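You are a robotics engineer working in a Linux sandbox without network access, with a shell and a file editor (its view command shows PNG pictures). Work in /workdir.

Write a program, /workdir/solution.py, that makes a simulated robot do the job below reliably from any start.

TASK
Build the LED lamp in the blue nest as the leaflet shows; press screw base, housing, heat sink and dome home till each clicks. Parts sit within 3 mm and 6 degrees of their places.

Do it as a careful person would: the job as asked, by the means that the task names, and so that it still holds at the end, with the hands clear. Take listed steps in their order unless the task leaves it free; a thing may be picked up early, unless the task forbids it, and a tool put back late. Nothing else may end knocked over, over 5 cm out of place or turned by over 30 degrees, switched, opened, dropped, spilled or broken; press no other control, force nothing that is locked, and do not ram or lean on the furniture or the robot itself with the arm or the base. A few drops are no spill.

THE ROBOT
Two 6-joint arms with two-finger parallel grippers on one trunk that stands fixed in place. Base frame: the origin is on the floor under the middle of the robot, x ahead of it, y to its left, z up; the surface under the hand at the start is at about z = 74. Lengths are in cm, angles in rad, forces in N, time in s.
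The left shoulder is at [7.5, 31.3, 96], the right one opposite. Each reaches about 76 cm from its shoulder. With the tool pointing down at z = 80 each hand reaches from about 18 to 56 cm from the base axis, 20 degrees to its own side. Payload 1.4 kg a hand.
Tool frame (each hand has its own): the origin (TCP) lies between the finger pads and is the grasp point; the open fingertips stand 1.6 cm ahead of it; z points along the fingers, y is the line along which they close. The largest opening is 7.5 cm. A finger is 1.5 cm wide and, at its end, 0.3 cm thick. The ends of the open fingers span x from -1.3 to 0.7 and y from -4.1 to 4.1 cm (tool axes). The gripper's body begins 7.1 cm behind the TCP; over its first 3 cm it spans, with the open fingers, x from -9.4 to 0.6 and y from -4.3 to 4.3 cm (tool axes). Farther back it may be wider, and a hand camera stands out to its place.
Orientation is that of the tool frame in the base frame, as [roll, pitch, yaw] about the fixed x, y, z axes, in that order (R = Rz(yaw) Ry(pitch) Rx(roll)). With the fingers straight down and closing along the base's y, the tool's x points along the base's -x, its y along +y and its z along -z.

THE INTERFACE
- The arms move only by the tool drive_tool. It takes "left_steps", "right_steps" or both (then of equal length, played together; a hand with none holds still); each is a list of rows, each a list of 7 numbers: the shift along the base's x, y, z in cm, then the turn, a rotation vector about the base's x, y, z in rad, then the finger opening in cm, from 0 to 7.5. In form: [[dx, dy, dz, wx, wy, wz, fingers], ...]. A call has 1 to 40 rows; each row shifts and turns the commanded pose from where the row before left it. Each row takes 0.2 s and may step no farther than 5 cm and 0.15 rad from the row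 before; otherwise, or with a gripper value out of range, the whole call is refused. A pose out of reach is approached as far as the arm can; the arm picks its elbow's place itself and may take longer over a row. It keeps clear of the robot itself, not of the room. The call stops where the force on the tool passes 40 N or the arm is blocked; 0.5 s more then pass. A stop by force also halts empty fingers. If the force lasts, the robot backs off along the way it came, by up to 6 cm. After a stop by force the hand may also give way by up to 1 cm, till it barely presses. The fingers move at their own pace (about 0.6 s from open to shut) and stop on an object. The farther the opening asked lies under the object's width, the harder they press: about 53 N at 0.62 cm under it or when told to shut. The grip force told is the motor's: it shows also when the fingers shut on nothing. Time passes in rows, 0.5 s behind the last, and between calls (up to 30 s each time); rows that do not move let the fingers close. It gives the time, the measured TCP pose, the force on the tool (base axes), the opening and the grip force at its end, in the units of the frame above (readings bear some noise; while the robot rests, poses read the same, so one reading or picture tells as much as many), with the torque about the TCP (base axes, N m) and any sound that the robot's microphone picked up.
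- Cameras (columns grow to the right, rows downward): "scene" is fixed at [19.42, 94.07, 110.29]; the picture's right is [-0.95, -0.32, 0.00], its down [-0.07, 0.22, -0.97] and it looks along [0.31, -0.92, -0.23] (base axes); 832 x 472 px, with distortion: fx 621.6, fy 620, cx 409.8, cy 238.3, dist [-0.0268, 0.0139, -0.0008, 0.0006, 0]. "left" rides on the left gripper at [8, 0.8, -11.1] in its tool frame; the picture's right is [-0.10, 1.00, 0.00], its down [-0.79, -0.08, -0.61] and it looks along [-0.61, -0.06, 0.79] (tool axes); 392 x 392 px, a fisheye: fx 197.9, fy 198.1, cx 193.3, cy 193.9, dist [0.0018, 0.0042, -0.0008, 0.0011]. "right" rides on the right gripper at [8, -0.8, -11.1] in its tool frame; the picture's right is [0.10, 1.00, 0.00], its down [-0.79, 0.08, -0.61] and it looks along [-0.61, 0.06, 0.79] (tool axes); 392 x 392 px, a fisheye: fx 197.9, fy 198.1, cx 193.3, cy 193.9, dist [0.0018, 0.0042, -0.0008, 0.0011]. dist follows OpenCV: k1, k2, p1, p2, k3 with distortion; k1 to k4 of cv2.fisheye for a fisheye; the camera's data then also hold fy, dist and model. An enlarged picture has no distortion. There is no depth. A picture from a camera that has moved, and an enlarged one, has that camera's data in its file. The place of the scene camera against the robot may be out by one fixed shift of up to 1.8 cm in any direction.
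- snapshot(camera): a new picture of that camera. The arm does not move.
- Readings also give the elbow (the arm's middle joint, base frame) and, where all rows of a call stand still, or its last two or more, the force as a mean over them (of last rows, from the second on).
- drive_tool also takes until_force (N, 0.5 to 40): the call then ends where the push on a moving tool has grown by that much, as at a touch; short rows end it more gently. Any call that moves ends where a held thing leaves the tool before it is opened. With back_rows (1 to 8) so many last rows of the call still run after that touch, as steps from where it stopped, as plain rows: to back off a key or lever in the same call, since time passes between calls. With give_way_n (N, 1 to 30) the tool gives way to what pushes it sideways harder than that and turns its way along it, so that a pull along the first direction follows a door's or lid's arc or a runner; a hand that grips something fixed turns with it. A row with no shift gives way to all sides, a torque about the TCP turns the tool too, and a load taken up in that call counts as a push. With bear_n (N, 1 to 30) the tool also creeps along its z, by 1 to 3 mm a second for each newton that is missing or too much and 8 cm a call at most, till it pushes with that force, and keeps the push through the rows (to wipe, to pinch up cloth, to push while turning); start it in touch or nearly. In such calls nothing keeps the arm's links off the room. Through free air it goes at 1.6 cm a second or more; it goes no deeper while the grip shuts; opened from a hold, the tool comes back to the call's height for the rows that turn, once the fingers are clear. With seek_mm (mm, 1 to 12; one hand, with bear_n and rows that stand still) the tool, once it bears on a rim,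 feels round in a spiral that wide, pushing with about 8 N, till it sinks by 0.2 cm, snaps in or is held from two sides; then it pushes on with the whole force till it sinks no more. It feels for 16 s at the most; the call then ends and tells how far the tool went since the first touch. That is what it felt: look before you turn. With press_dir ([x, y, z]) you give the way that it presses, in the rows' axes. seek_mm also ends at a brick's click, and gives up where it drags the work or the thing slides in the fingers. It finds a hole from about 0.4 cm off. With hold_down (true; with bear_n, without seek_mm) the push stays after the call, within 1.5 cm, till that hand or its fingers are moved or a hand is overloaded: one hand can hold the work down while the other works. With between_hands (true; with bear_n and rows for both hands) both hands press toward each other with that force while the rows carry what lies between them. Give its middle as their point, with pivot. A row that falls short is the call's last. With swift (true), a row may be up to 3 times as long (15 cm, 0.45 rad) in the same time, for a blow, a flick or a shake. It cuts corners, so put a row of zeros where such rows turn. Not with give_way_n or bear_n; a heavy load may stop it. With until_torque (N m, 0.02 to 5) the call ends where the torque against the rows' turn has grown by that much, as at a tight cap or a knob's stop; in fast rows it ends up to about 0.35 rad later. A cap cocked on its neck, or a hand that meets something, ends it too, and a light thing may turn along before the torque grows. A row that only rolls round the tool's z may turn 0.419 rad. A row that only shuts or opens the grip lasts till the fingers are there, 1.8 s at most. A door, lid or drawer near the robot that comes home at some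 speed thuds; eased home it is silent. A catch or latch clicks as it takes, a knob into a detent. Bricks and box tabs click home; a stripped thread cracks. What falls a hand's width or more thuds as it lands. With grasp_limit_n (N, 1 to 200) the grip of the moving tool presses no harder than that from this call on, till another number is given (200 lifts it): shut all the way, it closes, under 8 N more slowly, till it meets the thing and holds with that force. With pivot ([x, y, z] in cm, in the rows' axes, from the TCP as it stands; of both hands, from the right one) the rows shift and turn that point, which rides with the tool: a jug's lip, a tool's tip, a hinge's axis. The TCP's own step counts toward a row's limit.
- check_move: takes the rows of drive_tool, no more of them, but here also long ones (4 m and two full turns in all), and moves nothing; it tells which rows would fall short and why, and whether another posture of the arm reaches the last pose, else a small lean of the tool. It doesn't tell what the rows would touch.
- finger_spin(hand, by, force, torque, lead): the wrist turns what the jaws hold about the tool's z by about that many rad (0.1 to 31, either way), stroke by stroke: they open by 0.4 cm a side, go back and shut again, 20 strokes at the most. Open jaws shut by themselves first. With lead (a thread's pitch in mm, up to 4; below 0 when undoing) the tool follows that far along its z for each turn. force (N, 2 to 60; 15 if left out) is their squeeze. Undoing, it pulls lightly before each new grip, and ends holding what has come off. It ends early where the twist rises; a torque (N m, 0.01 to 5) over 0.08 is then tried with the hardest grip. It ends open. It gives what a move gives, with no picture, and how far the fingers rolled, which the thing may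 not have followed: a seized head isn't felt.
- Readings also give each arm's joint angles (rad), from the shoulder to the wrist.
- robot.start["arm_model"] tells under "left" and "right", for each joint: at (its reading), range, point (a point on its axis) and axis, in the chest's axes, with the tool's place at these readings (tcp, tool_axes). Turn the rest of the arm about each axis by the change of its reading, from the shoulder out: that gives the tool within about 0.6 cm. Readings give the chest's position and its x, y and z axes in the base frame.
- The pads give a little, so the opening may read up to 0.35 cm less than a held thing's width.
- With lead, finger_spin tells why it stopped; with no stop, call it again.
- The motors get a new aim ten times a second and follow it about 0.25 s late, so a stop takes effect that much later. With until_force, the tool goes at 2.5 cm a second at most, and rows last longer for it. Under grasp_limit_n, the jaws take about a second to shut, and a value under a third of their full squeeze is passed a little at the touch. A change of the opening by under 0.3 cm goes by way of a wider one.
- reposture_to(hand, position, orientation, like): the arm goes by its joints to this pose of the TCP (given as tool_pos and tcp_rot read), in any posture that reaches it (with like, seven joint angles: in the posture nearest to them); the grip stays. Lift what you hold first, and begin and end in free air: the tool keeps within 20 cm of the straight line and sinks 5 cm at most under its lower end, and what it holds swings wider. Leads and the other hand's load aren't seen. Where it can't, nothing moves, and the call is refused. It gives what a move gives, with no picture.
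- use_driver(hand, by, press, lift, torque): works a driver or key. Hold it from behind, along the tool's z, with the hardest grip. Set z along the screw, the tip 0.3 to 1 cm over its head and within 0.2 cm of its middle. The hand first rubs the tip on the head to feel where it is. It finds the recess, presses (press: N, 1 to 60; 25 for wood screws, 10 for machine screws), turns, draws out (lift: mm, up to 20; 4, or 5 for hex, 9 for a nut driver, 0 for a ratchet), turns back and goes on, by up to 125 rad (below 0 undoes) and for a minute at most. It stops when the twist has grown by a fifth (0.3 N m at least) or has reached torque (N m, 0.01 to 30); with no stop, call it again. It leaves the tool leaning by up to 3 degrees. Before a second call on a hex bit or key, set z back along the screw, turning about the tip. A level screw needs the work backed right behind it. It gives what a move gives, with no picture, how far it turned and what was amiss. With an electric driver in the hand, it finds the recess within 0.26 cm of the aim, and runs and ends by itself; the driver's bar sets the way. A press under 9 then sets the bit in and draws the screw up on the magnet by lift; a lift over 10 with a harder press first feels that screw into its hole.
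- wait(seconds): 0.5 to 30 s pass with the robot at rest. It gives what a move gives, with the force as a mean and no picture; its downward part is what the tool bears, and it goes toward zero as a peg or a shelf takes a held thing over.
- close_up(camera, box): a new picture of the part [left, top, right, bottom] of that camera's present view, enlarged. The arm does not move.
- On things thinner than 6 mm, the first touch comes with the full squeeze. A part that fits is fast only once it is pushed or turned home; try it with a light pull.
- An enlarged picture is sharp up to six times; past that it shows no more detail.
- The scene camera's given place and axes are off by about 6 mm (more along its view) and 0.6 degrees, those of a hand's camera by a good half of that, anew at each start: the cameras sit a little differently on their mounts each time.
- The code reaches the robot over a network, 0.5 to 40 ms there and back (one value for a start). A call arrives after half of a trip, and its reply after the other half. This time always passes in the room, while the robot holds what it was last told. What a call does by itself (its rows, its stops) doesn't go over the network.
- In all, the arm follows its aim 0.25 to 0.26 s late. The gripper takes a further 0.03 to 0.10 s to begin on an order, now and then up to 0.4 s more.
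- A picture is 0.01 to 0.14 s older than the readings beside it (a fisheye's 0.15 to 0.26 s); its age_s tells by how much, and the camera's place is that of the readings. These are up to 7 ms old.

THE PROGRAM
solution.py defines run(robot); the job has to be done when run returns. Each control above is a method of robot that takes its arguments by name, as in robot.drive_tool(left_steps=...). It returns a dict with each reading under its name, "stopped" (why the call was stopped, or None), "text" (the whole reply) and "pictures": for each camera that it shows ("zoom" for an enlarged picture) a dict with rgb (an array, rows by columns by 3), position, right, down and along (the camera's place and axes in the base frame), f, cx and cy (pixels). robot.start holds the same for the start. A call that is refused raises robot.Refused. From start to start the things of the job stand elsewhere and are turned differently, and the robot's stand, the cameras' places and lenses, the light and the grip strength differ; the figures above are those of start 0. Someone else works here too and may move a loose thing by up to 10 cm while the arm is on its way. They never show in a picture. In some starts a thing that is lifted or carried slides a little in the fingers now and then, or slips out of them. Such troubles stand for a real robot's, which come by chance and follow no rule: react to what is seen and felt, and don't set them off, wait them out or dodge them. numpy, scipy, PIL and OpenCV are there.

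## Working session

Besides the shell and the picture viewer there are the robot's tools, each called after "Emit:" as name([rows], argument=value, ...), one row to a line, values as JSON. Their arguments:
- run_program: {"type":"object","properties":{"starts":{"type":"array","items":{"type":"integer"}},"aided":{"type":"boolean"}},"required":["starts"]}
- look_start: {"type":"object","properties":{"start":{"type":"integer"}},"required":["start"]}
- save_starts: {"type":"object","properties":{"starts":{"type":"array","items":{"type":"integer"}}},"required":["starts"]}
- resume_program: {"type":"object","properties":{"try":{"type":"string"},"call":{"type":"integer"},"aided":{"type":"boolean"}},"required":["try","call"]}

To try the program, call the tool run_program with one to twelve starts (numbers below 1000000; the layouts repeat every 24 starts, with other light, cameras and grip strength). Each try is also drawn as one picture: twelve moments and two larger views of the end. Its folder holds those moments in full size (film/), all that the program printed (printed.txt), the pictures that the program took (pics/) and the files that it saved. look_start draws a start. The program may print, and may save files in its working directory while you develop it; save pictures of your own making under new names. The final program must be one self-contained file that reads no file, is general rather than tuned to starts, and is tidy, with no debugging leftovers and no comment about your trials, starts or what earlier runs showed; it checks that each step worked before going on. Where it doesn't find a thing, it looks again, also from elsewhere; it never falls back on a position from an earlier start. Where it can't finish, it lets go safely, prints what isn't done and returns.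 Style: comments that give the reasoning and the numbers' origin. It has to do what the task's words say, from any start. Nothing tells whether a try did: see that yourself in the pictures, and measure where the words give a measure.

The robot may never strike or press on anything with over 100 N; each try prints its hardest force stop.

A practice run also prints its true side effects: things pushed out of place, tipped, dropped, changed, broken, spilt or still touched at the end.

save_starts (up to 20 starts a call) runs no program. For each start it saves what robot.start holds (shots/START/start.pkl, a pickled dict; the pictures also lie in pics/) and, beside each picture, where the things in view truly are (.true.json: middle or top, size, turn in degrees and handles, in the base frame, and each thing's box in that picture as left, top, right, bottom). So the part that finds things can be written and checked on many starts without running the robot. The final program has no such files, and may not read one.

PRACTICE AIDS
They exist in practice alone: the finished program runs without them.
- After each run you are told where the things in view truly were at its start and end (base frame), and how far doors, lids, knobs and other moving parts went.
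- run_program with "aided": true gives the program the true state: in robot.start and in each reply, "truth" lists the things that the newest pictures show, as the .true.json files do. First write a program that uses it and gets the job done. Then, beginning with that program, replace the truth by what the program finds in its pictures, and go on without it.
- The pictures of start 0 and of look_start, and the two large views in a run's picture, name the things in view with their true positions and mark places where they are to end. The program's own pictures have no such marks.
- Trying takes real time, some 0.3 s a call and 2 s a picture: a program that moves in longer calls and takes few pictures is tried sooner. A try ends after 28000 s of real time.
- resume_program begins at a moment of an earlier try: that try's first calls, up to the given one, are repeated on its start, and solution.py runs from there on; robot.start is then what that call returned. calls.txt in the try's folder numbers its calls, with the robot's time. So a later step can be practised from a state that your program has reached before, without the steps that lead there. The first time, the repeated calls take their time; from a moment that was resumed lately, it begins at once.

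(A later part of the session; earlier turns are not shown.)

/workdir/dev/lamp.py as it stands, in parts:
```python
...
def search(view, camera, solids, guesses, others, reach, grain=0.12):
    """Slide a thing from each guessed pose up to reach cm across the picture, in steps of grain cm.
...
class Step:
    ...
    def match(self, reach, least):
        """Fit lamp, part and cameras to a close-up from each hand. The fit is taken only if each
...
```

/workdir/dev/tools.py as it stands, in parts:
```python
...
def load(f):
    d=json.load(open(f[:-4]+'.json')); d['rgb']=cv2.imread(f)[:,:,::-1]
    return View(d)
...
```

```bash
cd /workdir/runs; grep -nE "PLAN|TROUBLE|INSPECT" 061_start45/log.txt | cut -c1-220 | head -50; cat ../dev/debug.py | head -150
```

```text
14:[14 10s] PLAN screw base left yaw 11 tilt 27 endyaw -27
49:[74 68s] INSPECT screw base True off[0.01 0.01 0.01] rot[ 0.20 -0.16  0.00] [0.00 0.00 2.00] lean[0.00 0.00] yaw0.0 TRUE [51.0, 5.0] z76.0 tilt0 yaw15.0
50:[74 68s] PLAN diffuser dome left yaw -21 tilt 33 endyaw -27
83:[131 127s] PLAN lamp housing left yaw -25 tilt 27 endyaw -27
116:[184 176s] INSPECT lamp housing True off[0.01 0.01 0.12] rot[0.48 0.33 0.00] [-0.01  0.03  3.83] lean[-0.30  0.41] yaw0.0 TRUE [51.0, 5.0] z77.9 tilt0 yaw78.0
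117:[184 176s] PLAN driver sleeve left yaw -39 tilt 27 endyaw -27
126:[191 186s] PLAN driver sleeve left yaw -9 tilt 27 endyaw -42
158:[243 232s] INSPECT driver sleeve True off[-0.03  0.01  0.02] rot[-0.38  0.13 -0.21] [-0.04  0.07  4.93] lean[0.18 0.78] yaw-0.2 TRUE [51.1, 5.0] z78.9 tilt0 yaw89.0
159:[243 232s] PLAN driver board left yaw -10 tilt 27 endyaw 2
206:[329 314s] INSPECT driver board True off[ 0.00 -0.08 -0.03] rot[-0.59  0.07  0.15] [-0.01 -0.06  4.86] lean[0.08 0.63] yaw-0.1 TRUE [51.0, 5.0] z78.9 tilt0 yaw-89.0
207:[329 314s] PLAN heat sink right yaw 19 tilt 27 endyaw 38
253:[411 389s] INSPECT heat sink True off[ 0.01 -0.00  0.03] rot[ 0.35 -0.25 -0.00] [0.04 0.02 7.59] lean[0.21 0.20] yaw-0.0 TRUE [51.0, 4.9] z81.6 tilt0 yaw-141.0
254:[411 389s] PLAN diode board left yaw -11 tilt 27 endyaw 2
338:[620 527s] TROUBLE the diode board does not go in
358:[663 556s] INSPECT diode board True off[ 0.02 -0.02  0.01] rot[ 0.11 -0.11  0.01] [0.04 0.04 9.52] lean[-0.06 -0.03] yaw179.6 TRUE [51.0, 5.0] z83.5 tilt0 yaw-90.0
359:[663 556s] PLAN diffuser dome left yaw -14 tilt 27 endyaw -27
375:[683 580s] TROUBLE the left arm fell short
388:[701 591s] TROUBLE the diffuser dome is not to be made out at the lamp
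397:[715 596s] TROUBLE the diffuser dome is not to be made out at the lamp
406:[729 602s] TROUBLE the diffuser dome is not to be made out at the lamp
417:[745 609s] TROUBLE the diffuser dome is not to be made out at the lamp
426:[759 614s] TROUBLE the diffuser dome is not to be made out at the lamp
435:[773 620s] TROUBLE the diffuser dome is not to be made out at the lamp
444:[787 625s] TROUBLE the diffuser dome is not to be made out at the lamp
455:[803 632s] TROUBLE the diffuser dome is not to be made out at the lamp
464:[817 638s] TROUBLE the diffuser dome is not to be made out at the lamp
470:[826 659s] TROUBLE the diffuser dome could not be seated
"""Practice wrapper: logs what lamp.py does to log.txt and its fits to fits.pkl."""
import lamp, pickle, time, traceback, copy, numpy as np, functools, os
from lamp import *
np.set_printoptions(precision=2,suppress=True,linewidth=200,floatmode='fixed')
class S: n=0; truth={}; t0=time.time(); job=None; depth=0; nfit=0; t=0; out=None; fits=None; npic=0
def log(*a):
    print(f'[{S.n} {S.t:.0f}s]',*a,file=S.out,flush=True)
def lean(T): return np.arccos(np.clip(T[2,2],-1,1))
def deg(x): return np.degrees(x)
def ps(T): return f'{T[:3,3]} lean{deg(T[:2,2])} yaw{deg(heading(T)):.1f}'
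def tr(k):
    t=S.truth.get(k.name)
    return f"TRUE {t['centre'][:2]} z{t['foot_top_z'][0]} tilt{t['tilt']} yaw{t['yaw']}" if t else ''
class Proxy:
    def __init__(s,r): s.r=r; s.start=r.start; s.Refused=r.Refused; s.note(r.start)
    def note(s,rep):
        for t in rep.get('truth') or []: S.truth[t['name']]=t
        S.t=rep.get('t',S.t)
        for p in (rep.get('pictures') or {}).values():
            S.npic+=1; p['id']=S.npic
            cv2.imwrite(f'v/{S.npic}.jpg',np.asarray(p['rgb'])[:,:,::-1],[cv2.IMWRITE_JPEG_QUALITY,95,cv2.IMWRITE_JPEG_SAMPLING_FACTOR,cv2.IMWRITE_JPEG_SAMPLING_FACTOR_444])
    def __getattr__(s,n):
        def f(**kw):
            rep=getattr(s.r,n)(**kw); S.n+=1; s.note(rep)
            if n in('close_up','snapshot'):
                if 'heard' in rep or 'heard' in rep['text']: log('REPLY',n,None,rep['text'])
            else:
                ex=[l for l in rep['text'].split('\n') if not l.startswith(('t:','left','right','chest','stops so'))]
                if ex or rep['stopped']: log('REPLY',n,rep['stopped'],ex,[k for k in rep if not k.startswith(('t','left','right','chest','pict','stopped'))])
            return rep
        return f
def wrap(obj,name,after=None,before=None):
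    if not hasattr(obj,name): return
    f=getattr(obj,name)
    @functools.wraps(f)
    def g(*a,**k):
        try:
            if before: before(*a)
        except Exception as e: log('LOGGER',name,repr(e))
        r=f(*a,**k)
        try:
            if after: after(r,*a)
        except Exception as e: log('LOGGER',name,repr(e))
        return r
    setattr(obj,name,g)
def light(v):
    w=copy.copy(v); w.rgb=None; w.__dict__.pop('fields',None); return w
def install():
    def vinit(r,v,p): v.id=p.get('id')
    wrap(View,'__init__',vinit)
    def afit(r,shots,things,*a,**k):
        S.nfit+=1; pickle.dump((S.nfit,S.n,[(light(v),c) for v,c in shots],things,a,dict(S.truth)),S.fits); S.fits.flush()
        S.q=' '.join(f'{t.quality:.2f}' for t in things if t.show)
        if len(shots)==2: S.q=' '.join(f'{m:.0f}/{n:.0f}' for m,n in np.vstack([things[0].tally,shots[0][1].tally+shots[1][1].tally-things[0].tally]))
    wrap(lamp,'fit',afit)
    J=Bench
    def bgo(a,*x): S.go=True
    def astep(r,a,*x):
        if getattr(S,'go',0): S.go=False; log('go',a.side,a.lead[:3],deg(a.lead[3:]),a.read[:3,3],*([r['text'][:300].replace('\n','|'),r['text'][-200:].replace('\n','|')] if np.linalg.norm(a.lead[:3])>2 else []))
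    wrap(Arm,'go',None,bgo); wrap(Arm,'step',astep)
    wrap(Trouble,'__init__',lambda r,s,*a:log('TROUBLE',*a))
    wrap(J,'calibrate_mount',lambda r,j,a:log('mount',a.side,r,a.mount[:3,3],f'f{S.nfit}',S.q))
    wrap(J,'sight_nest',lambda r,j,a,*x:log('sight_nest',a.side,r,a.drift[:3],deg(a.drift[3:]),f'f{S.nfit}',S.q))
    wrap(J,'find_nest',lambda r,j,a,*x:log('find_nest',a.side,r,a.drift[:3],deg(a.drift[3:]),ps(j.where[NEST]) if r else '',f'f{S.nfit}',S.q))
    S.rec=[]
    wrap(lamp,'recognise',lambda r,k,*a,**kw:S.rec.append(f'{k.name.split()[0][:3]}{k.name.split()[-1][:2]}:{r[0]:.2f}/{r[1][2,3]:.1f}'))
    wrap(J,'identify',lambda r,j,a,s,*x:log('identify',s[:2],f'{r[0]:.2f}',r[1].name,r[2][:3,3],tr(r[1]) if r[0]>.5 else '',f'f{S.nfit}',*S.rec),lambda *a:S.rec.clear())
    wrap(J,'find_holder',lambda r,j,a,*x:log('holder',S.rec[-1],ps(j.where[HOLDER]) if HOLDER in j.where else None,tr(HOLDER),f'f{S.nfit}'))
    wrap(Step,'sight',lambda r,j,*x:log('sight',S.rec[-1],ps(j.where[j.part]),'tool',j.arm.tool[:3,3],tr(j.part),f'f{S.nfit}'))
    def arib(r,v,c,s,h):
        b=RIB_TURNS[r.argmax()]; riv=r[np.abs(wrapped(RIB_TURNS-b,np.pi))>.25].max(); d=unit(c[:3,3]-s[:3,3]-4.4*UP)
        log(f'ribs v{v.id} yaw {deg(wrapped(b+heading(s),np.pi)):.0f} ev {r.max():.2f} rival {riv:.2f} elev {deg(np.arcsin(d[2])):.0f}',tr(SLEEVE))
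    wrap(lamp,'rib_evidence',arib)
    wrap(Step,'plan',lambda r,j,*x,**k:log('PLAN',j.part.name,j.arm.side,f'yaw {deg(facing(j.where[j.part]@j.grip)):.0f} tilt {180-deg(lean(j.grip)):.0f} endyaw {deg(facing(j.bench.seat_of(j.part)@spun(j.end)@j.grip)):.0f}'))
    def ames(r,j,*x,**k):
        a,p,b=j.arm,j.part,j.bench
        o=j.offset(); B=turn(a.bearing(a.tool[:3,3])*UP)
        log('meas',(b.seat_of(p)[:3,:3]@(o[:3,3]*(1,1,0))@B)[:2],f'h{o[2,3]:.2f}','rot',deg(turn_vector(o[:3,:3])).round(1).tolist(),'lead',(a.aim-a.read)[:3,3]@B,'F',(np.array(a.readings[a.side+'_contact_force'])@B).round(0).tolist(),'held',(inverse(a.tool)@j.where[p])[:3,3],f'o{a.opening:.2f}',f'L{deg(lean(j.where[BASE])):.1f}',f'f{S.nfit}',S.q,tr(p))
    wrap(Step,'measure',ames)
    wrap(Step,'match',lambda r,j,*x:r or log('NOMATCH',*x,f'f{S.nfit}',S.q))
    wrap(Step,'pick',lambda r,j,*a:log('PICKED',j.part.name,j.arm.opening,j.arm.readings[j.arm.side+'_finger_force']))
    wrap(Step,'release',None,lambda j:log('RELEASE',j.part.name))
    def aset(r,j,*x): S.off=j.offset()
    wrap(Step,'measure',aset)
    def ains(r,j):
        o,p=S.off,j.part; log(f'INSPECT {p.name} {r} off{o[:3,3]} rot{deg(turn_vector(o[:3,:3]))} {ps(inverse(j.where[NEST])@j.where[p])} {tr(p)}')
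        with open('state.pkl','ab') as f: pickle.dump((S.n,p.name,{k.name:v for k,v in j.where.items()},[(x.mount,x.drift,x.aim,x.fingers,x.drift_at_nest) for x in j.bench.arms],[k.name for k in j.bench.caught]),f)
    wrap(Step,'sits_right',ains)
    wrap(Pinch,'run',lambda r,j:log('PRESSED',[] if BASE in j.bench.caught else 'no',tr(HOUSING)),lambda j:log('PRESS',tr(HOUSING)))
    wrap(Pinch,'bear_down',lambda r,j:log('BORNE'),lambda j:log('BEAR',j.yaw))
    wrap(Pinch,'sight',lambda r,j,a:log('tip',a.side[0],r,'lead',a.lead[:3],np.round(a.readings[a.side+'_contact_force']).tolist(),tr(HOUSING)))
    wrap(J,'lamp_stands',lambda r,j,a:log('STANDS',a.side,r,f'f{S.nfit}',S.rec[-1].split(':')[1]))
    wrap(Step,'take',lambda r,j:log('TOOK',j.part.name,np.array(j.grip_error()),j.arm.opening))
    wrap(Step,'reach_round',lambda r,j:log('ROUND',j.part.name,np.array(j.grip_error())))
    wrap(J,'__init__',lambda r,j,*a:setattr(S,'job',j))
def run(robot,mode):
    os.makedirs('v',exist_ok=True); cv2.setNumThreads(1)
    S.out=open('log.txt','w'); S.fits=open('fits.pkl','wb'); install(); S.t0=time.time(); c0=time.process_time()
    pickle.dump(dict(robot.start),open('start.pkl','wb')); P=Proxy(robot)
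    try:
        if mode=='full': lamp.run(P)
        else:
            import exps; getattr(exps,mode)(P)
    except Exception:
        log(traceback.format_exc()); print(traceback.format_exc().strip().split('\n')[-1][:200])
        for c in ('scene','left','right'): P.snapshot(camera=c)
        P.wait(seconds=3); P.snapshot(camera='scene'); log('END',S.truth)
    print(f'real {time.time()-S.t0:.0f}s cpu {time.process_time()-c0:.0f}s done {len(S.job.done) if S.job else 0} ')
```

```bash
cd /workdir/runs; sed -n 186,206p 061_start44/log.txt | cut -c1-700; echo; sed -n 366,382p 061_start45/log.txt | cut -c1-700
```

```text
[265 269s] sight heasi:0.90/74.3 [57.56 -8.12 74.33] lean[-0.23  0.51] yaw0.0 tool [57.14 -8.32 76.48] TRUE [58.9, -5.8] z74.0 tilt0 yaw-66.0 f190
[267 270s] sight heasi:0.88/74.3 [57.41 -7.68 74.30] lean[-0.28  0.48] yaw0.0 tool [56.94 -7.89 76.34] TRUE [58.9, -5.8] z74.0 tilt0 yaw-66.0 f191
[269 272s] sight heasi:0.89/74.2 [57.47 -7.84 74.18] lean[-0.21  0.50] yaw0.0 tool [56.94 -8.03 76.27] TRUE [58.9, -5.8] z74.0 tilt0 yaw-66.0 f192
[271 273s] sight heasi:0.88/74.4 [57.64 -8.17 74.41] lean[-0.33  0.38] yaw0.0 tool [57.21 -8.44 76.54] TRUE [58.9, -5.8] z74.0 tilt0 yaw-66.0 f193
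[273 274s] sight heasi:0.90/74.2 [57.38 -7.65 74.23] lean[-0.32  0.52] yaw0.0 tool [56.91 -7.90 76.47] TRUE [58.9, -5.8] z74.0 tilt0 yaw-66.0 f194
[273 274s] ROUND heat sink [ 0.09 -0.11]
[276 277s] sight heasi:0.90/74.3 [57.45 -7.95 74.29] lean[-0.20  0.61] yaw0.0 tool [56.98 -8.15 76.83] TRUE [58.8, -5.8] z74.0 tilt0 yaw-65.0 f195
[276 277s] TOOK heat sink [0.05 0.18] 5.32
[277 279s] go right [ 0.11 -0.01  1.05] [ 0.41 -0.95 -0.14] [58.42 -6.22 77.82]
[277 279s] PICKED heat sink 5.32 39.4
[278 281s] go right [0.40 0.37 4.28] [ 0.91 -1.85 -0.06] [58.02 -6.59 84.70] t: 281.0|left_tool_pos: [30.38, 33.25, 96.27]|left_tcp_rot: [3.117, 0.435, 2.847]|left_contact_force: [0.3, 0.8, -0.7]|left_ft_torque: [0.04, -0.04, 0.05]|left_opening: 7.5|left_finger_force: 0.1|left_joint angles: [-0.173, -0.323, 0.0, 2.176, 0.887, 1.401, -0.429]|left_elbow: [-0.3, 28.89, 120.98]| ture; short by 0.8 cm and 0.0 rad)|right joints allow a turn about the tool's z of: [0.524, -0.349]|chest position: [-0.0, -0.03, 96.01]|chest axes: [[1.0, 0.0, 0.0], [0.0, 1.0, 0.0], [0.0, 0.0, 1.0]]
[278 281s] TROUBLE the right arm fell short
[281 284s] go right [-0.59 -0.38  1.01] [-1.24  2.97 -0.08] [58.77 -6.16 87.97]
[282 287s] go right [0.22 0.31 2.60] [ 0.22 -0.93  0.37] [46.33 -0.74 86.33] t: 286.9|left_tool_pos: [30.35, 33.34, 96.26]|left_tcp_rot: [3.117, 0.436, 2.846]|left_contact_force: [0.3, -0.5, 0.4]|left_ft_torque: [0.0, 0.06, -0.01]|left_opening: 7.5|left_finger_force: 0.0|left_joint angles: [-0.176, -0.325, 0.0, 2.176, 0.887, 1.4, -0.431]|left_elbow: [-0.3, 28.89, 120.98]|rig ight_elbow: [21.88, -19.01, 115.91]|right joints allow a turn about the tool's z of: [2.094, -1.92]|chest position: [-0.0, -0.03, 96.01]|chest axes: [[1.0, 0.0, 0.0], [0.0, 1.0, 0.0], [0.0, 0.0, 1.0]]
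[283 290s] go left [ 0.42 -0.36  0.16] [-0.15 -0.19 -0.08] [35.96 10.41 88.64]
[284 292s] go left [ 0.06 -0.17 -0.13] [ 0.07  0.18 -0.18] [36.32 10.22 88.13]
[285 292s] sight_nest left True [-0.42  0.40 -0.25] [-0.46  3.02 -0.58] f196 0.91
[286 292s] sight_nest right True [-1.00 -0.98  0.20] [ 0.30 -1.81 -3.51] f197 0.84
[288 292s] NOMATCH 0.8 0.62 f198 191/220 111/149 218/401 230/414
[290 292s] NOMATCH 1.0 0.55 f199 191/220 111/149 217/403 223/415
[291 292s] sight_nest left True [-0.39  0.37 -0.30] [-0.47  3.05 -0.61] f200 0.91

[674 571s] sight difdo:0.97/74.1 [61.86 16.57 74.12] lean[-0.84  0.99] yaw0.0 tool [61.31 16.48 75.93] TRUE [61.3, 14.2] z74.0 tilt0 yaw177.0 f330
[676 572s] sight difdo:0.97/74.1 [61.76 16.27 74.13] lean[-0.84  0.97] yaw0.0 tool [61.23 16.34 75.93] TRUE [61.3, 14.2] z74.0 tilt0 yaw177.0 f331
[678 573s] sight difdo:0.96/74.1 [61.77 16.24 74.06] lean[-0.87  0.99] yaw0.0 tool [61.42 16.27 76.01] TRUE [61.3, 14.2] z74.0 tilt0 yaw177.0 f332
[678 573s] ROUND diffuser dome [ 0.12 -0.02]
[681 576s] sight difdo:0.97/74.2 [61.81 16.27 74.18] lean[-0.60  0.93] yaw0.0 tool [61.48 16.36 76.10] TRUE [61.3, 14.2] z74.1 tilt0 yaw177.0 f333
[681 576s] TOOK diffuser dome [ 0.11 -0.06] 5.35
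[682 578s] go left [0.22 0.11 0.75] [-0.15 -0.85  0.19] [61.22 14.46 77.11]
[682 578s] PICKED diffuser dome 5.35 34.6
[683 580s] go left [ 0.73 -0.18  3.50] [-0.48 -2.18  0.42] [60.49 14.64 84.50] t: 580.4|left_tool_pos: [60.49, 14.64, 84.5]|left_tcp_rot: [-3.136, 0.368, 2.899]|left_contact_force: [3.7, -1.1, -1.6]|left_ft_torque: [0.02, 0.06, 0.0]|left_opening: 5.35|left_finger_force: 35.4|left_joint angles: [0.274, 1.299, 0.0, 0.297, 1.18, 1.578, 0.03]|left_elbow: [32.38, 22.6, 103.1]|left  6]|right_elbow: [-1.3, -28.5, 120.68]|left joints allow a turn about the tool's z of: [0.524, -0.349]|chest position: [-0.0, -0.0, 96.0]|chest axes: [[1.0, 0.0, 0.0], [0.0, 1.0, 0.0], [0.0, 0.0, 1.0]]
[683 580s] TROUBLE the left arm fell short
[686 584s] go left [-0.22  0.09  0.84] [0.57 2.10 0.02] [60.89 14.52 87.16]
[687 586s] go left [-0.28 -0.09  0.60] [ 1.46  2.30 -0.20] [51.36  5.72 87.38]
[688 590s] go right [ 0.04  0.11 -0.04] [0.26 0.03 0.58] [42.85 -6.70 88.71]
[689 591s] go right [-0.22  0.01 -0.33] [-0.01  0.47  0.62] [43.11 -6.60 88.20]
[690 591s] sight_nest right True [ 0.98  0.29 -0.17] [ 0.54  2.34 -0.13] f334 0.96
[691 591s] sight_nest left True [0.53 0.96 0.74] [-0.71 -3.83 -0.15] f335 0.93
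[693 591s] NOMATCH 0.8 0.62 f336 57/58 45/45 259/583 170/581
```

```bash
cd /workdir/runs; ls 061_start44 | head -20; grep -nE "^ *(27[6-9]|28[0-3])\b" 061_start44/calls.txt | cut -c1-900
```

```text
calls.txt
film
film.png
fits.pkl
log.txt
pics
printed.txt
solution.py
start.pkl
state.pkl
v
276:276 277.2 s close_up
277:277 278.8 s drive_tool
278:278 281.0 s drive_tool
279:279 282.0 s drive_tool
280:280 283.0 s drive_tool
281:281 284.4 s drive_tool
282:282 286.9 s drive_tool
283:283 290.5 s drive_tool
```

```bash
cd /workdir/runs; grep -h "short by" 0[3-6]*_start*/log.txt | cut -c1-100 | head -30;  grep -l "short by" 0[3-6]*_start*/log.txt; grep -h "REPLY" 061*/log.txt | sed -E 's/^\[[0-9]+ [0-9]+s\] //' | cut -c1-150 | sort | uniq -c | sort -rn | head -20
```

```text
[297 279s] go right [0.49 0.24 2.48] [ 0.57 -0.74 -0.18] [51.64  7.20 86.95] t: 278.8|left_tool_pos:
[33 346s] go right [0.25 0.51 2.53] [ 0.83 -0.69  0.00] [41.83 -8.27 87.23] t: 346.0|left_tool_pos: 
[626 685s] go right [-0.13  0.22  2.16] [0.81 0.45 0.56] [45.40 -3.59 90.77] t: 684.9|left_tool_pos:
[278 281s] go right [0.40 0.37 4.28] [ 0.91 -1.85 -0.06] [58.02 -6.59 84.70] t: 281.0|left_tool_pos:
054_start203/log.txt
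055_start203/log.txt
061_start44/log.txt
     40 REPLY drive_tool None ['heard: snap'] ['heard']
      9 REPLY drive_tool None ['heard: snap, pop'] ['heard']
      2 REPLY drive_tool None ['heard: pop'] ['heard']
      1 REPLY drive_tool stopped in row 5 (right hand): the held thing left the tool; the commanded pose is now the measured one ['stopped in row 5 (right han
      1 REPLY drive_tool None ['heard: pop, snap'] ['heard']
```

```bash
cd /workdir/runs; python3 - <<'E'
import glob,re,numpy as np
n=0
for f in sorted(glob.glob('05[4-8]*/log.txt')+glob.glob('06*/log.txt')):
    last=''
    for l in open(f):
        if 'PLAN' in l or 'PRESS' in l: last=l.strip()[:70]
        m=re.match(r'\[(\d+) \d+s\] go (\w+) \[(.*?)\] \[(.*?)\] \[(.*?)\]',l)
        if m:
            n+=1
            lead=np.array(m[3].split(),float); p=np.array(m[5].split(),float)
            if np.linalg.norm(lead)>1.6:
                s=1 if m[2]=='left' else -1
                print(f[:12],m[1],m[2],lead,p,'r=%.1f'%np.hypot(p[0]-7.5,p[1]-31.3*s),last)
print(n)
E
python3 - <<'E'
import pickle
s=pickle.load(open('/workdir/shots/0/start.pkl','rb')); print(s['arm_model']['left'])
E
```

```text
054_start198 423 left [ 0.09 -0.01  2.36] [61.67 -1.94 86.47] r=63.6 [401 370s] PLAN diffuser dome left yaw -20 tilt 39 endyaw -25
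054_start203 297 right [0.49 0.24 2.48] [51.64  7.2  86.95] r=58.6 [275 245s] PLAN heat sink right yaw 28 tilt 27 endyaw 32
055_start203 33 right [0.25 0.51 2.53] [41.83 -8.27 87.23] r=41.3 
055_start203 108 right [0.17 1.25 1.41] [43.65 -7.84 88.04] r=43.1 
055_start203 626 right [-0.13  0.22  2.16] [45.4  -3.59 90.77] r=46.9 
058_start227 281 right [-0.13 -0.24 -1.71] [52.86  6.79 90.66] r=59.2 [277 253s] PLAN heat sink right yaw 28 tilt 27 endyaw 31
058_start227 310 right [0.55 0.26 1.53] [51.78  7.01 78.03] r=58.6 [277 253s] PLAN heat sink right yaw 28 tilt 27 endyaw 31
061_start37/ 23 right [0.43 0.28 2.12] [65.18 -6.35 80.95] r=62.8 [15 8s] PLAN screw base right yaw 22 tilt 39 endyaw 34
061_start42/ 424 left [ 0.45 -0.26  1.97] [50.59  0.68 85.84] r=52.9 [301 294s] PLAN driver board left yaw -18 tilt 27 endyaw -3
061_start44/ 278 right [0.4  0.37 4.28] [58.02 -6.59 84.7 ] r=56.2 [255 252s] PLAN heat sink right yaw 23 tilt 27 endyaw 36
061_start44/ 282 right [0.22 0.31 2.6 ] [46.33 -0.74 86.33] r=49.4 [255 252s] PLAN heat sink right yaw 23 tilt 27 endyaw 36
061_start45/ 683 left [ 0.73 -0.18  3.5 ] [60.49 14.64 84.5 ] r=55.5 [663 556s] PLAN diffuser dome left yaw -14 tilt 27 endyaw -27
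061_start45/ 821 left [0.6  0.1  1.61] [60.84 14.47 86.25] r=55.9 [663 556s] PLAN diffuser dome left yaw -14 tilt 27 endyaw -27
3835
{'at': [-0.71925, 0.0651, 0.0, 1.65981, 1.40464, 1.58755, -0.71419], 'range': [[-2.58309, 3.01942], [-1.53589, 2.05949], [0.0, 0.0], [0.03491, 3.05433], [-1.53589, 1.53589], [0.03491, 3.10669], [-2.05949, 2.05949]], 'point': [[6.0, 30.0, -4.09], [7.51, 31.32, 0.0], [7.51, 31.32, 0.0], [8.8, 32.45, 26.34], [27.71, 49.0, 28.51], [30.74, 51.66, 21.16], [27.76, 49.13, 17.58]], 'axis': [[0.0, 0.0, -1.0], [-0.6588, 0.7524, 0.0], [0.0, 0.0, 0.0], [-0.6588, 0.7524, 0.0], [-0.6588, 0.7524, 0.0], [0.7523, 0.6587, 0.012], [0.002, -0.0205, 0.9998]], 'slides': [False, False, False, False, False, False, False], 'tcp': [23.34, 49.38, 4.49], 'tool_axes': [[-1.0, -0.0051, 0.0019], [-0.005, 0.9998, 0.0205], [-0.002, 0.0205, -0.9998]]}
```

```bash
cd /workdir/dev; cat layouts.py; cat t_plan.py; cat t_map.py; sed -n 1,199p src/2_shapes.py
```

```text
import json,glob,pickle,types,numpy as np
from lamp import *
NESTS={0:(51,5),1:(46,-5),2:(46,0),3:(46,-5),4:(51,10),5:(46,5),6:(51,10),7:(46,0),8:(46,5),9:(51,-5),10:(51,0),11:(46,-5),12:(51,0),13:(51,0),14:(46,10),15:(46,5),16:(46,10),17:(51,0),18:(51,0),19:(46,10),20:(46,0),21:(51,5),22:(46,-5),23:(46,5)}
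def truth(n):
    t={}
    for f in glob.glob(f'/workdir/shots/{n}/pics/*.true.json'):
        t.update({x['name']:x for x in json.load(open(f))['things']})
    return t
def bench(n):
    s=pickle.load(open(f'/workdir/shots/{n}/start.pkl','rb')); b=Bench(types.SimpleNamespace(start=s)); t=truth(n)
    for k in PARTS:
        if k.name in t: x=t[k.name]; b.where[k]=pose((*x['centre'][:2],max(x['foot_top_z'][0],74)))@spun(np.radians(x['yaw']))
    b.where[HOLDER]=b.where[BOARD]@inverse(ON_HOLDER[BOARD]); b.where[DIODES]=b.where[HOLDER]@ON_HOLDER[DIODES]
    b.where[NEST]=pose((*NESTS[n],74))@spun(-np.pi/2)
    return b
if __name__=='__main__':
    for n in range(24):
        t=truth(n); print(n,NESTS[n],*[f"{k.name.split()[-1][:3]}{t[k.name]['centre'][:2]}"+(f"/{t[k.name]['yaw']:.0f}" if k is BOARD else '')+(f" TILT{t[k.name]['tilt']}" if t[k.name]['tilt']>2 else '') if k.name in t else 'MISSING' for k in PARTS if k is not DIODES], t.get('leaflet',{}).get('centre',''),t.get('leaflet',{}).get('size',''))
import os; os.environ['OMP_NUM_THREADS']=os.environ['OPENBLAS_NUM_THREADS']='1'
from t_why import *
from multiprocessing import Pool
import time
def desc(b,part):
    s=Step(b,part)
    try: s.plan(part.keyed or part is SLEEVE)
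    except Trouble: return '   ---- none ----   '
    T=b.where[part]@s.grip; r=b.room(apply(T,hand_points(max(part.widths)+1.8)),part); m=margin(s.arm,raised(T,7))
    return f"{s.arm.side[0]}{np.degrees(facing(T)):4.0f}/{lean(T):2.0f} r{min(r,9):.1f} m{m:.2f}"+('!' if r<1.2 or m<.12 else ' ')+('e' if part is BOARD and part.width(s.grip)>.5 else ' ')
def one(n):
    out=[]
    for part in PARTS:
        b=bench(n); upto(b,part); out.append(desc(b,part))
    return f'{n:2d} '+'|'.join(out)
if __name__=='__main__':
    t=time.time()
    for l in Pool(2).imap(one,range(24)): print(l)
    print(time.time()-t)
from t_plan import *
def cell(a):
    pi,n,dx,dy=a; part=PARTS[pi]; b=bench(n); upto(b,part)
    for k in (*PARTS[pi+1:],HOLDER): b.where.pop(k)
    if abs(dx)<3.94+part.radius and abs(dy)<5.47+part.radius and np.hypot(max(abs(dx)-3.94,0),max(abs(dy)-5.47,0))<part.radius: return '   '
    b.where[part]=pose(b.where[NEST][:3,3]+(dx,dy,0))@spun(.7); s=Step(b,part)
    try: s.plan(part is SLEEVE)
    except Trouble: return ' X '
    T=b.where[part]@s.grip; r=b.room(apply(T,hand_points(max(part.widths)+1.8)),part)
    return ' . ' if r>2.5 else f'{r:.1f}'
if __name__=='__main__':
    P=Pool(2); ys=range(-12,13,2)
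    for dx in range(16,-1,-2):
        print(f'{dx:2d}',*[' '.join(P.map(cell,[(pi,int(sys.argv[1]),dx,dy) for dy in ys])) for pi in (2,4,6)],sep=' | ')
# ---------------------------------------------------------------- the things of the job
# All sizes were measured in close-ups. A thing's origin is the middle of its foot.

TABLE = 74.0
WORK_AREA = ((18, 72), (-52, 52))  # x and y: from the robot's stand to the end of its reach


def is_green(rgb):
    r, g, b = np.moveaxis(rgb, -1, 0)
    return (g > 1.2 * r + 22) & (g > 0.95 * b)


def is_blue(rgb):
    r, g, b = np.moveaxis(rgb, -1, 0)
    return (b > 1.2 * r + 8) & (b > 1.08 * g)


def is_yellow(rgb):
    r, g, b = np.moveaxis(rgb, -1, 0)
    return (r > 1.25 * b + 25) & (g > 1.1 * b + 15)


def is_black(rgb):
    return rgb.max(axis=-1) < 75


def is_pale(rgb):
    return (rgb.min(axis=-1) > 85) & ~is_green(rgb) & ~is_blue(rgb)


def is_metal(rgb):
    return (rgb[..., 0] > 55) & ~is_green(rgb) & ~is_blue(rgb)


def is_hollow(rgb):
    return is_green(rgb) | is_black(rgb)


@dataclass(eq=False)
class Kind:
    """A thing's shape and looks, and for a part, how it is held and where it goes."""

    name: str
    solids: list
    radius: float
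    height: float
    marks: list = ()  # (points, colour test, share of the points that must pass)
    keyed: bool = False  # whether its turn about the upright shows in its outline
    widths: tuple = ()  # between the fingers: across its y and, if that differs, across its x
    tips: float = 0.0  # height of the fingertips on it: clear of what it goes into
    squeeze: float = 40.0
    on: "Kind" = None  # the thing that it goes on or into
    seat: float = 0.0  # its height over the nest's foot when it is home
    entry: float = 0.0  # how far above its seat it first can touch
    clicks: bool = False

    @property
    def clear(self):
        """How far the fingers must rise from their grip to pass over it."""
        return self.height - self.tips + 0.3

    def width(self, grip):
        return self.widths[-1 if abs(grip[0, 1]) > 0.7 else 0]

    def bounds(self, margin=0.0):
        r = self.radius + margin
        return np.vstack([ring(r, -margin / 2), ring(r, self.height + margin / 2)])


NEST = Kind(
    "nest",
    [Slab((-5.47, -3.94, -0.06), (5.47, 3.94, 0.81), 0.12),
     Lathe([(2.4, 0.81, 1), (2.4, 3.4, 1), (1.55, 3.4, 1), (1.35, 3.19, 1), (1.35, 2, 0), (0, 2, 0)]),
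     *(Lathe([(0.41, 0.81, 1), (0.41, 0.93, 0), (0.295, 1.04, 1), (0, 1.04, 0)], (x, y, 0), False, 12)
       for x in (-4.545, 4.545) for y in (-3.02, 3.02))],
    radius=6.7, height=3.4, keyed=True, marks=[(ring(2.0, 3.4), is_blue, 0.6)])

BASE = Kind(
    "screw base",
    [Lathe([(1.3, 0.7, 0), (1.3, 2.6, 1), (1.17, 2.6, 1), (1.17, 0.7, 0), (0, 0.7, 0)])],
    radius=1.3, height=2.6,
    # Green around it tells it from the like rings in the housing and on the holder.
    marks=[(ring(1.235, 2.6), is_metal, 0.6), (ring(1.75, 2.6), is_green, 0.2)],
    widths=(2.6,), tips=1.75, on=NEST, seat=2.0, entry=1.0, clicks=True)

# The base's foot is so small that it may come to rest on the cone round it, tipped by 45 degrees.
# Its mouth may then face away, so it is told by its thread.
TIPPED = Kind(
    "tipped screw base",
    [Lathe([(0, 0, 0), (0.48, 0, 1), (0.52, 0.13, 1), (0.85, 0.45, 1), (1.2, 0.72, 1),
            *((1.3 - 0.1 * (k % 2), 0.98 + 0.18 * k, 1) for k in range(9)), (1.3, 2.6, 0)], count=20),
     Lathe([(1.3, 2.6, 1), (1.17, 2.6, 1), (0, 2.6, 0)])],
    radius=1.3, height=2.6, keyed=True, marks=[(ring(2.3, 1.3), is_green, 0.3)])

HOUSING = Kind(
    "lamp housing",
    [Lathe([(0, 0.07, 0), (1.12, 0.07, 1), (1.12, 0.8, 0), (1.44, 0.8, 1), (1.775, 1.69, 0),
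            (2.7, 3.14, 1), (2.7, 4.2, 1), (2.505, 4.2, 1), (2.505, 3.14, 0), (1.35, 1.2, 0),
            (1.35, 2.18, 1), (1.22, 2.18, 1), (1.22, 1, 0), (0, 1, 0)])],
    radius=2.7, height=4.2, marks=[(ring(2.6, 4.2), is_pale, 0.7), (ring(1.9, 4.2), is_metal, 0.7)],
    widths=(5.4,), tips=2.75, on=BASE, seat=3.8, entry=0.8, clicks=True)

SLEEVE = Kind(
    "driver sleeve",
    [Lathe([(0.9, 0, 0), (0.97, 0, 0), (1.04, 0.04, 1), (1.04, 4.3, 0), (0.99, 4.4, 1),
            (0.895, 4.4, 1), (0.895, 0, 0)])],
    radius=1.05, height=4.4, marks=[(ring(0.8, 4.4), is_black, 0.6)],
    widths=(2.1,), tips=3.2, squeeze=25.0, on=HOUSING, seat=4.8, entry=1.2)

BOARD = Kind(
    "driver board",
    [Block((-0.75, -0.08, 0), (0.75, 0.08, 4.25)), Block((-0.4, -0.08, 4.25), (0.4, 0.08, 5.8)),
     Block((-0.375, -0.52, 1.4), (0.375, 0.52, 2.25)),
     *(Lathe([(0, 2.72, 0), (0.25, 2.72, 1), (0.25, 3.76, 1), (0, 3.76, 0)], (0, y, 0), count=12)
       for y in (-0.35, 0.35))],
    radius=0.8, height=5.8, keyed=True, marks=[(ring(0.35, 1.85), is_yellow, 0.2)],
    widths=(0.16, 0.8), tips=4.8, squeeze=25.0, on=SLEEVE, seat=4.8, entry=4.4)

SINK = Kind(
    "heat sink",
    [Lathe([(1.1, 0.2, 1), (1.3, 0, 0), (2.33, 0, 0), (2.45, 0.12, 1), (2.45, 0.5, 0), (2.7, 0.5, 1),
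            (2.7, 1.4, 1), (2.357, 1.4, 1), (2.357, 1.875, 1), (2.243, 2, 1), (1.1, 2, 1),
            (1.1, 0.2, 0)])],
    radius=2.7, height=2.0, marks=[(ring(1.7, 2), is_metal, 0.7), (ring(0.6, 2), is_hollow, 0.6)],
    widths=(5.4,), tips=0.68, on=HOUSING, seat=7.5, entry=1.7, clicks=True)

DIODES = Kind(
    "diode board",
    [Lathe([(0, 0, 0), (2.05, 0, 1), (2.05, 0.16, 1), (0, 0.16, 0)]),
     Block((-0.8, -0.585, 0.16), (0.8, 0.585, 1.055)),
     Block((-0.45, -0.13, 1.055), (0.45, 0.13, 1.056), spacing=0.1)],
    radius=2.05, height=1.06, keyed=True, marks=[(ring(1.6, 0.22, 60), is_yellow, 0.12)],
    widths=(1.17, 1.6), tips=0.35, squeeze=25.0, on=BOARD, seat=9.5, entry=1.1)

DOME = Kind(
    "diffuser dome",
    [Lathe([(0, 0, 0), (2.75, 0, 1),
            *((2.75 * np.cos(a), 1.02 + 2.73 * np.sin(a), 0) for a in np.linspace(0, np.pi / 2, 25))])],
    radius=2.75, height=3.75,
    marks=[(np.vstack([ring(0.6, 3.6), ring(1.6, 3.2)]), is_pale, 0.9)],
    widths=(5.5,), tips=0.3, on=SINK, seat=8.96, entry=0.55, clicks=True)

HOLDER = Kind(
    "parts holder",
    [Slab((-8.5, -3.2, 0), (8.5, 3.2, 0.8), 0.2), Block((-1.24, -0.62, 0.8), (1.24, 0.62, 2.0)),
     Lathe([(2.0, 0.8, 1), (2.0, 2.0, 1), (1.55, 2.0, 1), (1.39, 1.83, 1), (1.39, 0.8, 0)], (5.38, 0, 0))],
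    radius=9.0, height=2.0, keyed=True,
    marks=[([(x, y, 0.8) for x in range(-7, 8, 2) for y in (-2.6, 2.6)], is_pale, 0.6),
           ([(x, y, 0.4) for x in range(-7, 8, 2) for y in (-4.2, 4.2)], is_green, 0.35)])
ON_HOLDER = {BOARD: pose((0, 0, 0.8)), DIODES: pose((-5.2, 0, 1.8))}

PARTS = (BASE, HOUSING, SLEEVE, BOARD, SINK, DIODES, DOME)  # steps 2 to 8 of the leaflet

# The poses in which each kind may be met over a spot on the table. The thread is too fine
# for a rough search, so each side that the base may lean to is fitted by itself.
STANCES = [*((part, [pose()]) for part in (BASE, HOUSING, SLEEVE, SINK, DOME)),
           (DIODES, [raised(spun(a), ON_HOLDER[DIODES][2, 3]) for a in np.radians(range(0, 180, 15))]),
           *((TIPPED, [pose(0.4 * UP, turn(lean))]) for lean in ring(np.pi / 4, 0, 24))]

# Two pairs of ribs in the sleeve guide the driver board along the sleeve's x.
# Their tops slope in toward the slot.
RIBS = [Hull([(i * x, j * y, z) for x in (0.55, 0.9)
              for y, z in ((0.13, 0), (0.13, 3.95), (0.33, 4.3), (0.33, 0))])
        for i in (-1, 1) for j in (-1, 1)]

# A finger in the tool frame, with y counted from its pad: cross-sections as
# (z, least x, greatest x, thickness), and its outline as the hand's camera sees it.
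FINGER = ((1.6, -0.6, 0.7, 0.3), (-1.35, -3.4, 0.7, 0.8), (-5.2, -9.4, 0.7, 3.0))
FINGER_OUTLINE = ((0.7, 1.55, -3.3), (0.7, 0.77, -1.25), (0.7, 0.29, 1.5), (0.62, 0.0, 1.55),
                  (-0.42, 0.0, 1.55), (-1.55, 0.0, 0.42))
TIP = np.array([0.05, 0.0, 1.55])  # the middle of the fingers' ends
PAD = np.array([-0.05, 0.0, 0.9])  # the middle of the pads' last 1.4 cm


def finger_corners(opening, side, sections=FINGER, margin=0.0):
    return np.array([(x, side * (opening / 2 + y), z + margin) for z, least, most, thick in sections
                     for x in (least - margin, most + margin) for y in (-margin, thick + margin)])


def hand_solids(opening):
    """What the gripper hides, with a margin that keeps its own edges out of a fit."""
    return [Hull(finger_corners(opening, side, FINGER[i:i + 2], 0.07))
            for side in (-1, 1) for i in (0, 1)] + [Block((-9.4, -5, -20), (1, 5, -5.1), show=False)]


def hand_points(opening):
    """Points all over the hand, to check the room round a grip. The body's span is given;
    its motor, the camera and the camera's stalk were measured in the scene picture."""
    fingers = np.array([finger_corners(opening, side).reshape(3, 4, 3) for side in (-1, 1)])
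    share = np.linspace(0, 1, 5)[:, None, None, None, None]
    rails = fingers[:, :-1] + share * np.diff(fingers, axis=1)
    between = (rails[..., :2, :] + rails[..., 2:, :]) / 2
    roots = fingers[:, -1] - 1.2 * UP
    body = [(x, y, z) for x in np.linspace(-9.4, 0.6, 6) for y in np.linspace(-4.3, 4.3, 7) for z in (-7, -8.6)]
    motor = np.vstack([ring(2.9, z, 8) - (4.4, 0, 0) for z in (-11, -13, -15)])
    stalk = [(x, y, -11.5) for x in np.arange(-1, 7, 1.5) for y in (-1.3, 1.3)]
    camera = [(8.5 + x, y, -11.6 + z) for x, z in ((2.3, 0), (-2.3, 0), (0, 2.3), (0, -2.3))
              for y in (-2.4, 0, 2.4)]
    return np.vstack([np.reshape(p, (-1, 3)) for p in (rails, between, roots, body, motor, stalk, camera)])
```

```bash
cd /workdir/runs; python3 - <<'E'
import glob,re,numpy as np,collections
H=collections.defaultdict(list)
for f in sorted(glob.glob('05[0-8]*/log.txt')+glob.glob('06*/log.txt')):
    part=None
    for l in open(f):
        m=re.search(r'PICKED (\w+ \w+)',l)
        if m: part=m[1]
        m=re.search(r'meas .*? h(-?[\d.]+)',l)
        if m and part: H[part].append((float(m[1]),f[:13])); part=None
top={'screw base':3.4-2,'lamp housing':4.6-3.8,'driver sleeve':8-4.8,'driver board':9.2-4.8,'heat sink':10.6-7.5,'diode board':10.6-9.5,'diffuser dome':10.6-8.96}
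for p,v in H.items():
    v.sort(); a=np.array([x[0] for x in v])-top[p]; print(p,len(a),np.percentile(a,[0,5,50,95,100]).round(2),[(round(x[0]-top[p],2),x[1]) for x in v[:3]])
E
grep -nE "PLAN|TROUBLE|INSPECT" 061_start42/log.txt | cut -c1-200 | head -40
```

```text
screw base 53 [1.58 1.69 2.06 2.47 2.52] [(1.58, '054_start200/'), (1.66, '061_start244/'), (1.67, '050_start176/')]
lamp housing 47 [1.57 1.8  2.15 2.64 2.7 ] [(1.57, '050_start169/'), (1.65, '050_start177/'), (1.76, '054_start193/')]
driver sleeve 47 [1.1  1.3  1.97 2.37 2.46] [(1.1, '054_start194/'), (1.26, '058_start221/'), (1.27, '050_start170/')]
driver board 47 [-0.13  1.41  2.21  3.03  3.11] [(-0.13, '061_start42/l'), (1.19, '061_start36/l'), (1.3, '061_start39/l')]
heat sink 47 [-0.63  1.23  1.91  2.22  2.29] [(-0.63, '061_start44/l'), (0.9, '061_start251/'), (1.21, '054_start203/')]
diode board 45 [1.27 1.43 1.84 2.26 2.32] [(1.27, '061_start42/l'), (1.4, '054_start201/'), (1.41, '058_start218/')]
diffuser dome 43 [0.48 1.33 2.2  2.57 2.71] [(0.48, '050_start174/'), (0.85, '054_start198/'), (1.31, '058_start222/')]
16:[16 8s] PLAN screw base right yaw 26 tilt 27 endyaw 34
50:[68 65s] INSPECT screw base True off[-0.01  0.01  0.01] rot[0.14 0.31 0.00] [-0.00  0.00  2.00] lean[0.00 0.00] yaw-0.0 TRUE [51.0, 0.0] z76.0 tilt0 yaw108.0
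51:[68 65s] PLAN diffuser dome left yaw -18 tilt 33 endyaw -34
68:[89 91s] TROUBLE there is no bare spot for the diffuser dome
74:[105 112s] PLAN diffuser dome left yaw -18 tilt 33 endyaw -34
87:[122 126s] TROUBLE there is no bare spot for the diffuser dome
93:[138 146s] PLAN diffuser dome left yaw -18 tilt 33 endyaw -34
114:[171 170s] TROUBLE there is no bare spot for the diffuser dome
120:[188 191s] PLAN lamp housing left yaw -36 tilt 27 endyaw -34
155:[244 240s] INSPECT lamp housing True off[0.01 0.00 0.12] rot[0.45 0.39 0.00] [-0.01  0.03  3.83] lean[-0.34  0.43] yaw0.0 TRUE [51.0, 0.0] z77.9 tilt0 yaw-134.0
156:[244 240s] PLAN driver sleeve right yaw 18 tilt 27 endyaw 34
163:[249 248s] PLAN driver sleeve right yaw 18 tilt 27 endyaw 27
195:[301 294s] INSPECT driver sleeve True off[-0.05  0.01  0.02] rot[ 0.09  0.54 -0.21] [-0.05  0.06  4.92] lean[0.68 0.11] yaw179.8 TRUE [51.0, 0.0] z78.9 tilt0 yaw-89.0
196:[301 294s] PLAN driver board left yaw -18 tilt 27 endyaw -3
259:[428 395s] INSPECT driver board True off[ 0.03 -0.09 -0.10] rot[-1.05  0.14 -0.07] [-0.03  0.12  4.71] lean[-0.07 -0.96] yaw-0.3 TRUE [51.0, 0.0] z78.8 tilt0 yaw-90.0
260:[428 395s] PLAN heat sink right yaw 19 tilt 27 endyaw 33
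303:[502 462s] INSPECT heat sink True off[0.01 0.00 0.01] rot[ 0.05 -0.17  0.00] [ 0.04 -0.03  7.51] lean[ 0.16 -0.04] yaw0.0 TRUE [51.0, -0.1] z81.5 tilt0 yaw12.0
304:[502 462s] PLAN diode board left yaw -18 tilt 27 endyaw -3
335:[550 513s] INSPECT diode board True off[ 0.03 -0.06  0.01] rot[ 0.19 -0.14 -0.12] [ 0.07 -0.12  9.52] lean[ 0.00 -0.51] yaw179.5 TRUE [50.9, -0.1] z83.5 tilt0 yaw-90.0
336:[550 513s] TROUBLE there is no way to reach the diffuser dome
342:[558 523s] TROUBLE there is no way to reach the diffuser dome
361:[582 555s] TROUBLE there is no way to reach the diffuser dome
375:[600 576s] TROUBLE there is no way to reach the diffuser dome
385:[613 593s] TROUBLE there is no way to reach the diffuser dome
389:[619 597s] TROUBLE there is no way to reach the diffuser dome
396:[628 607s] TROUBLE there is no way to reach the diffuser dome
403:[637 619s] TROUBLE there is no way to reach the diffuser dome
416:[653 641s] TROUBLE there is no way to reach the diffuser dome
420:[659 645s] TROUBLE there is no way to reach the diffuser dome
421:[661 650s] TROUBLE the diffuser dome could not be seated
```

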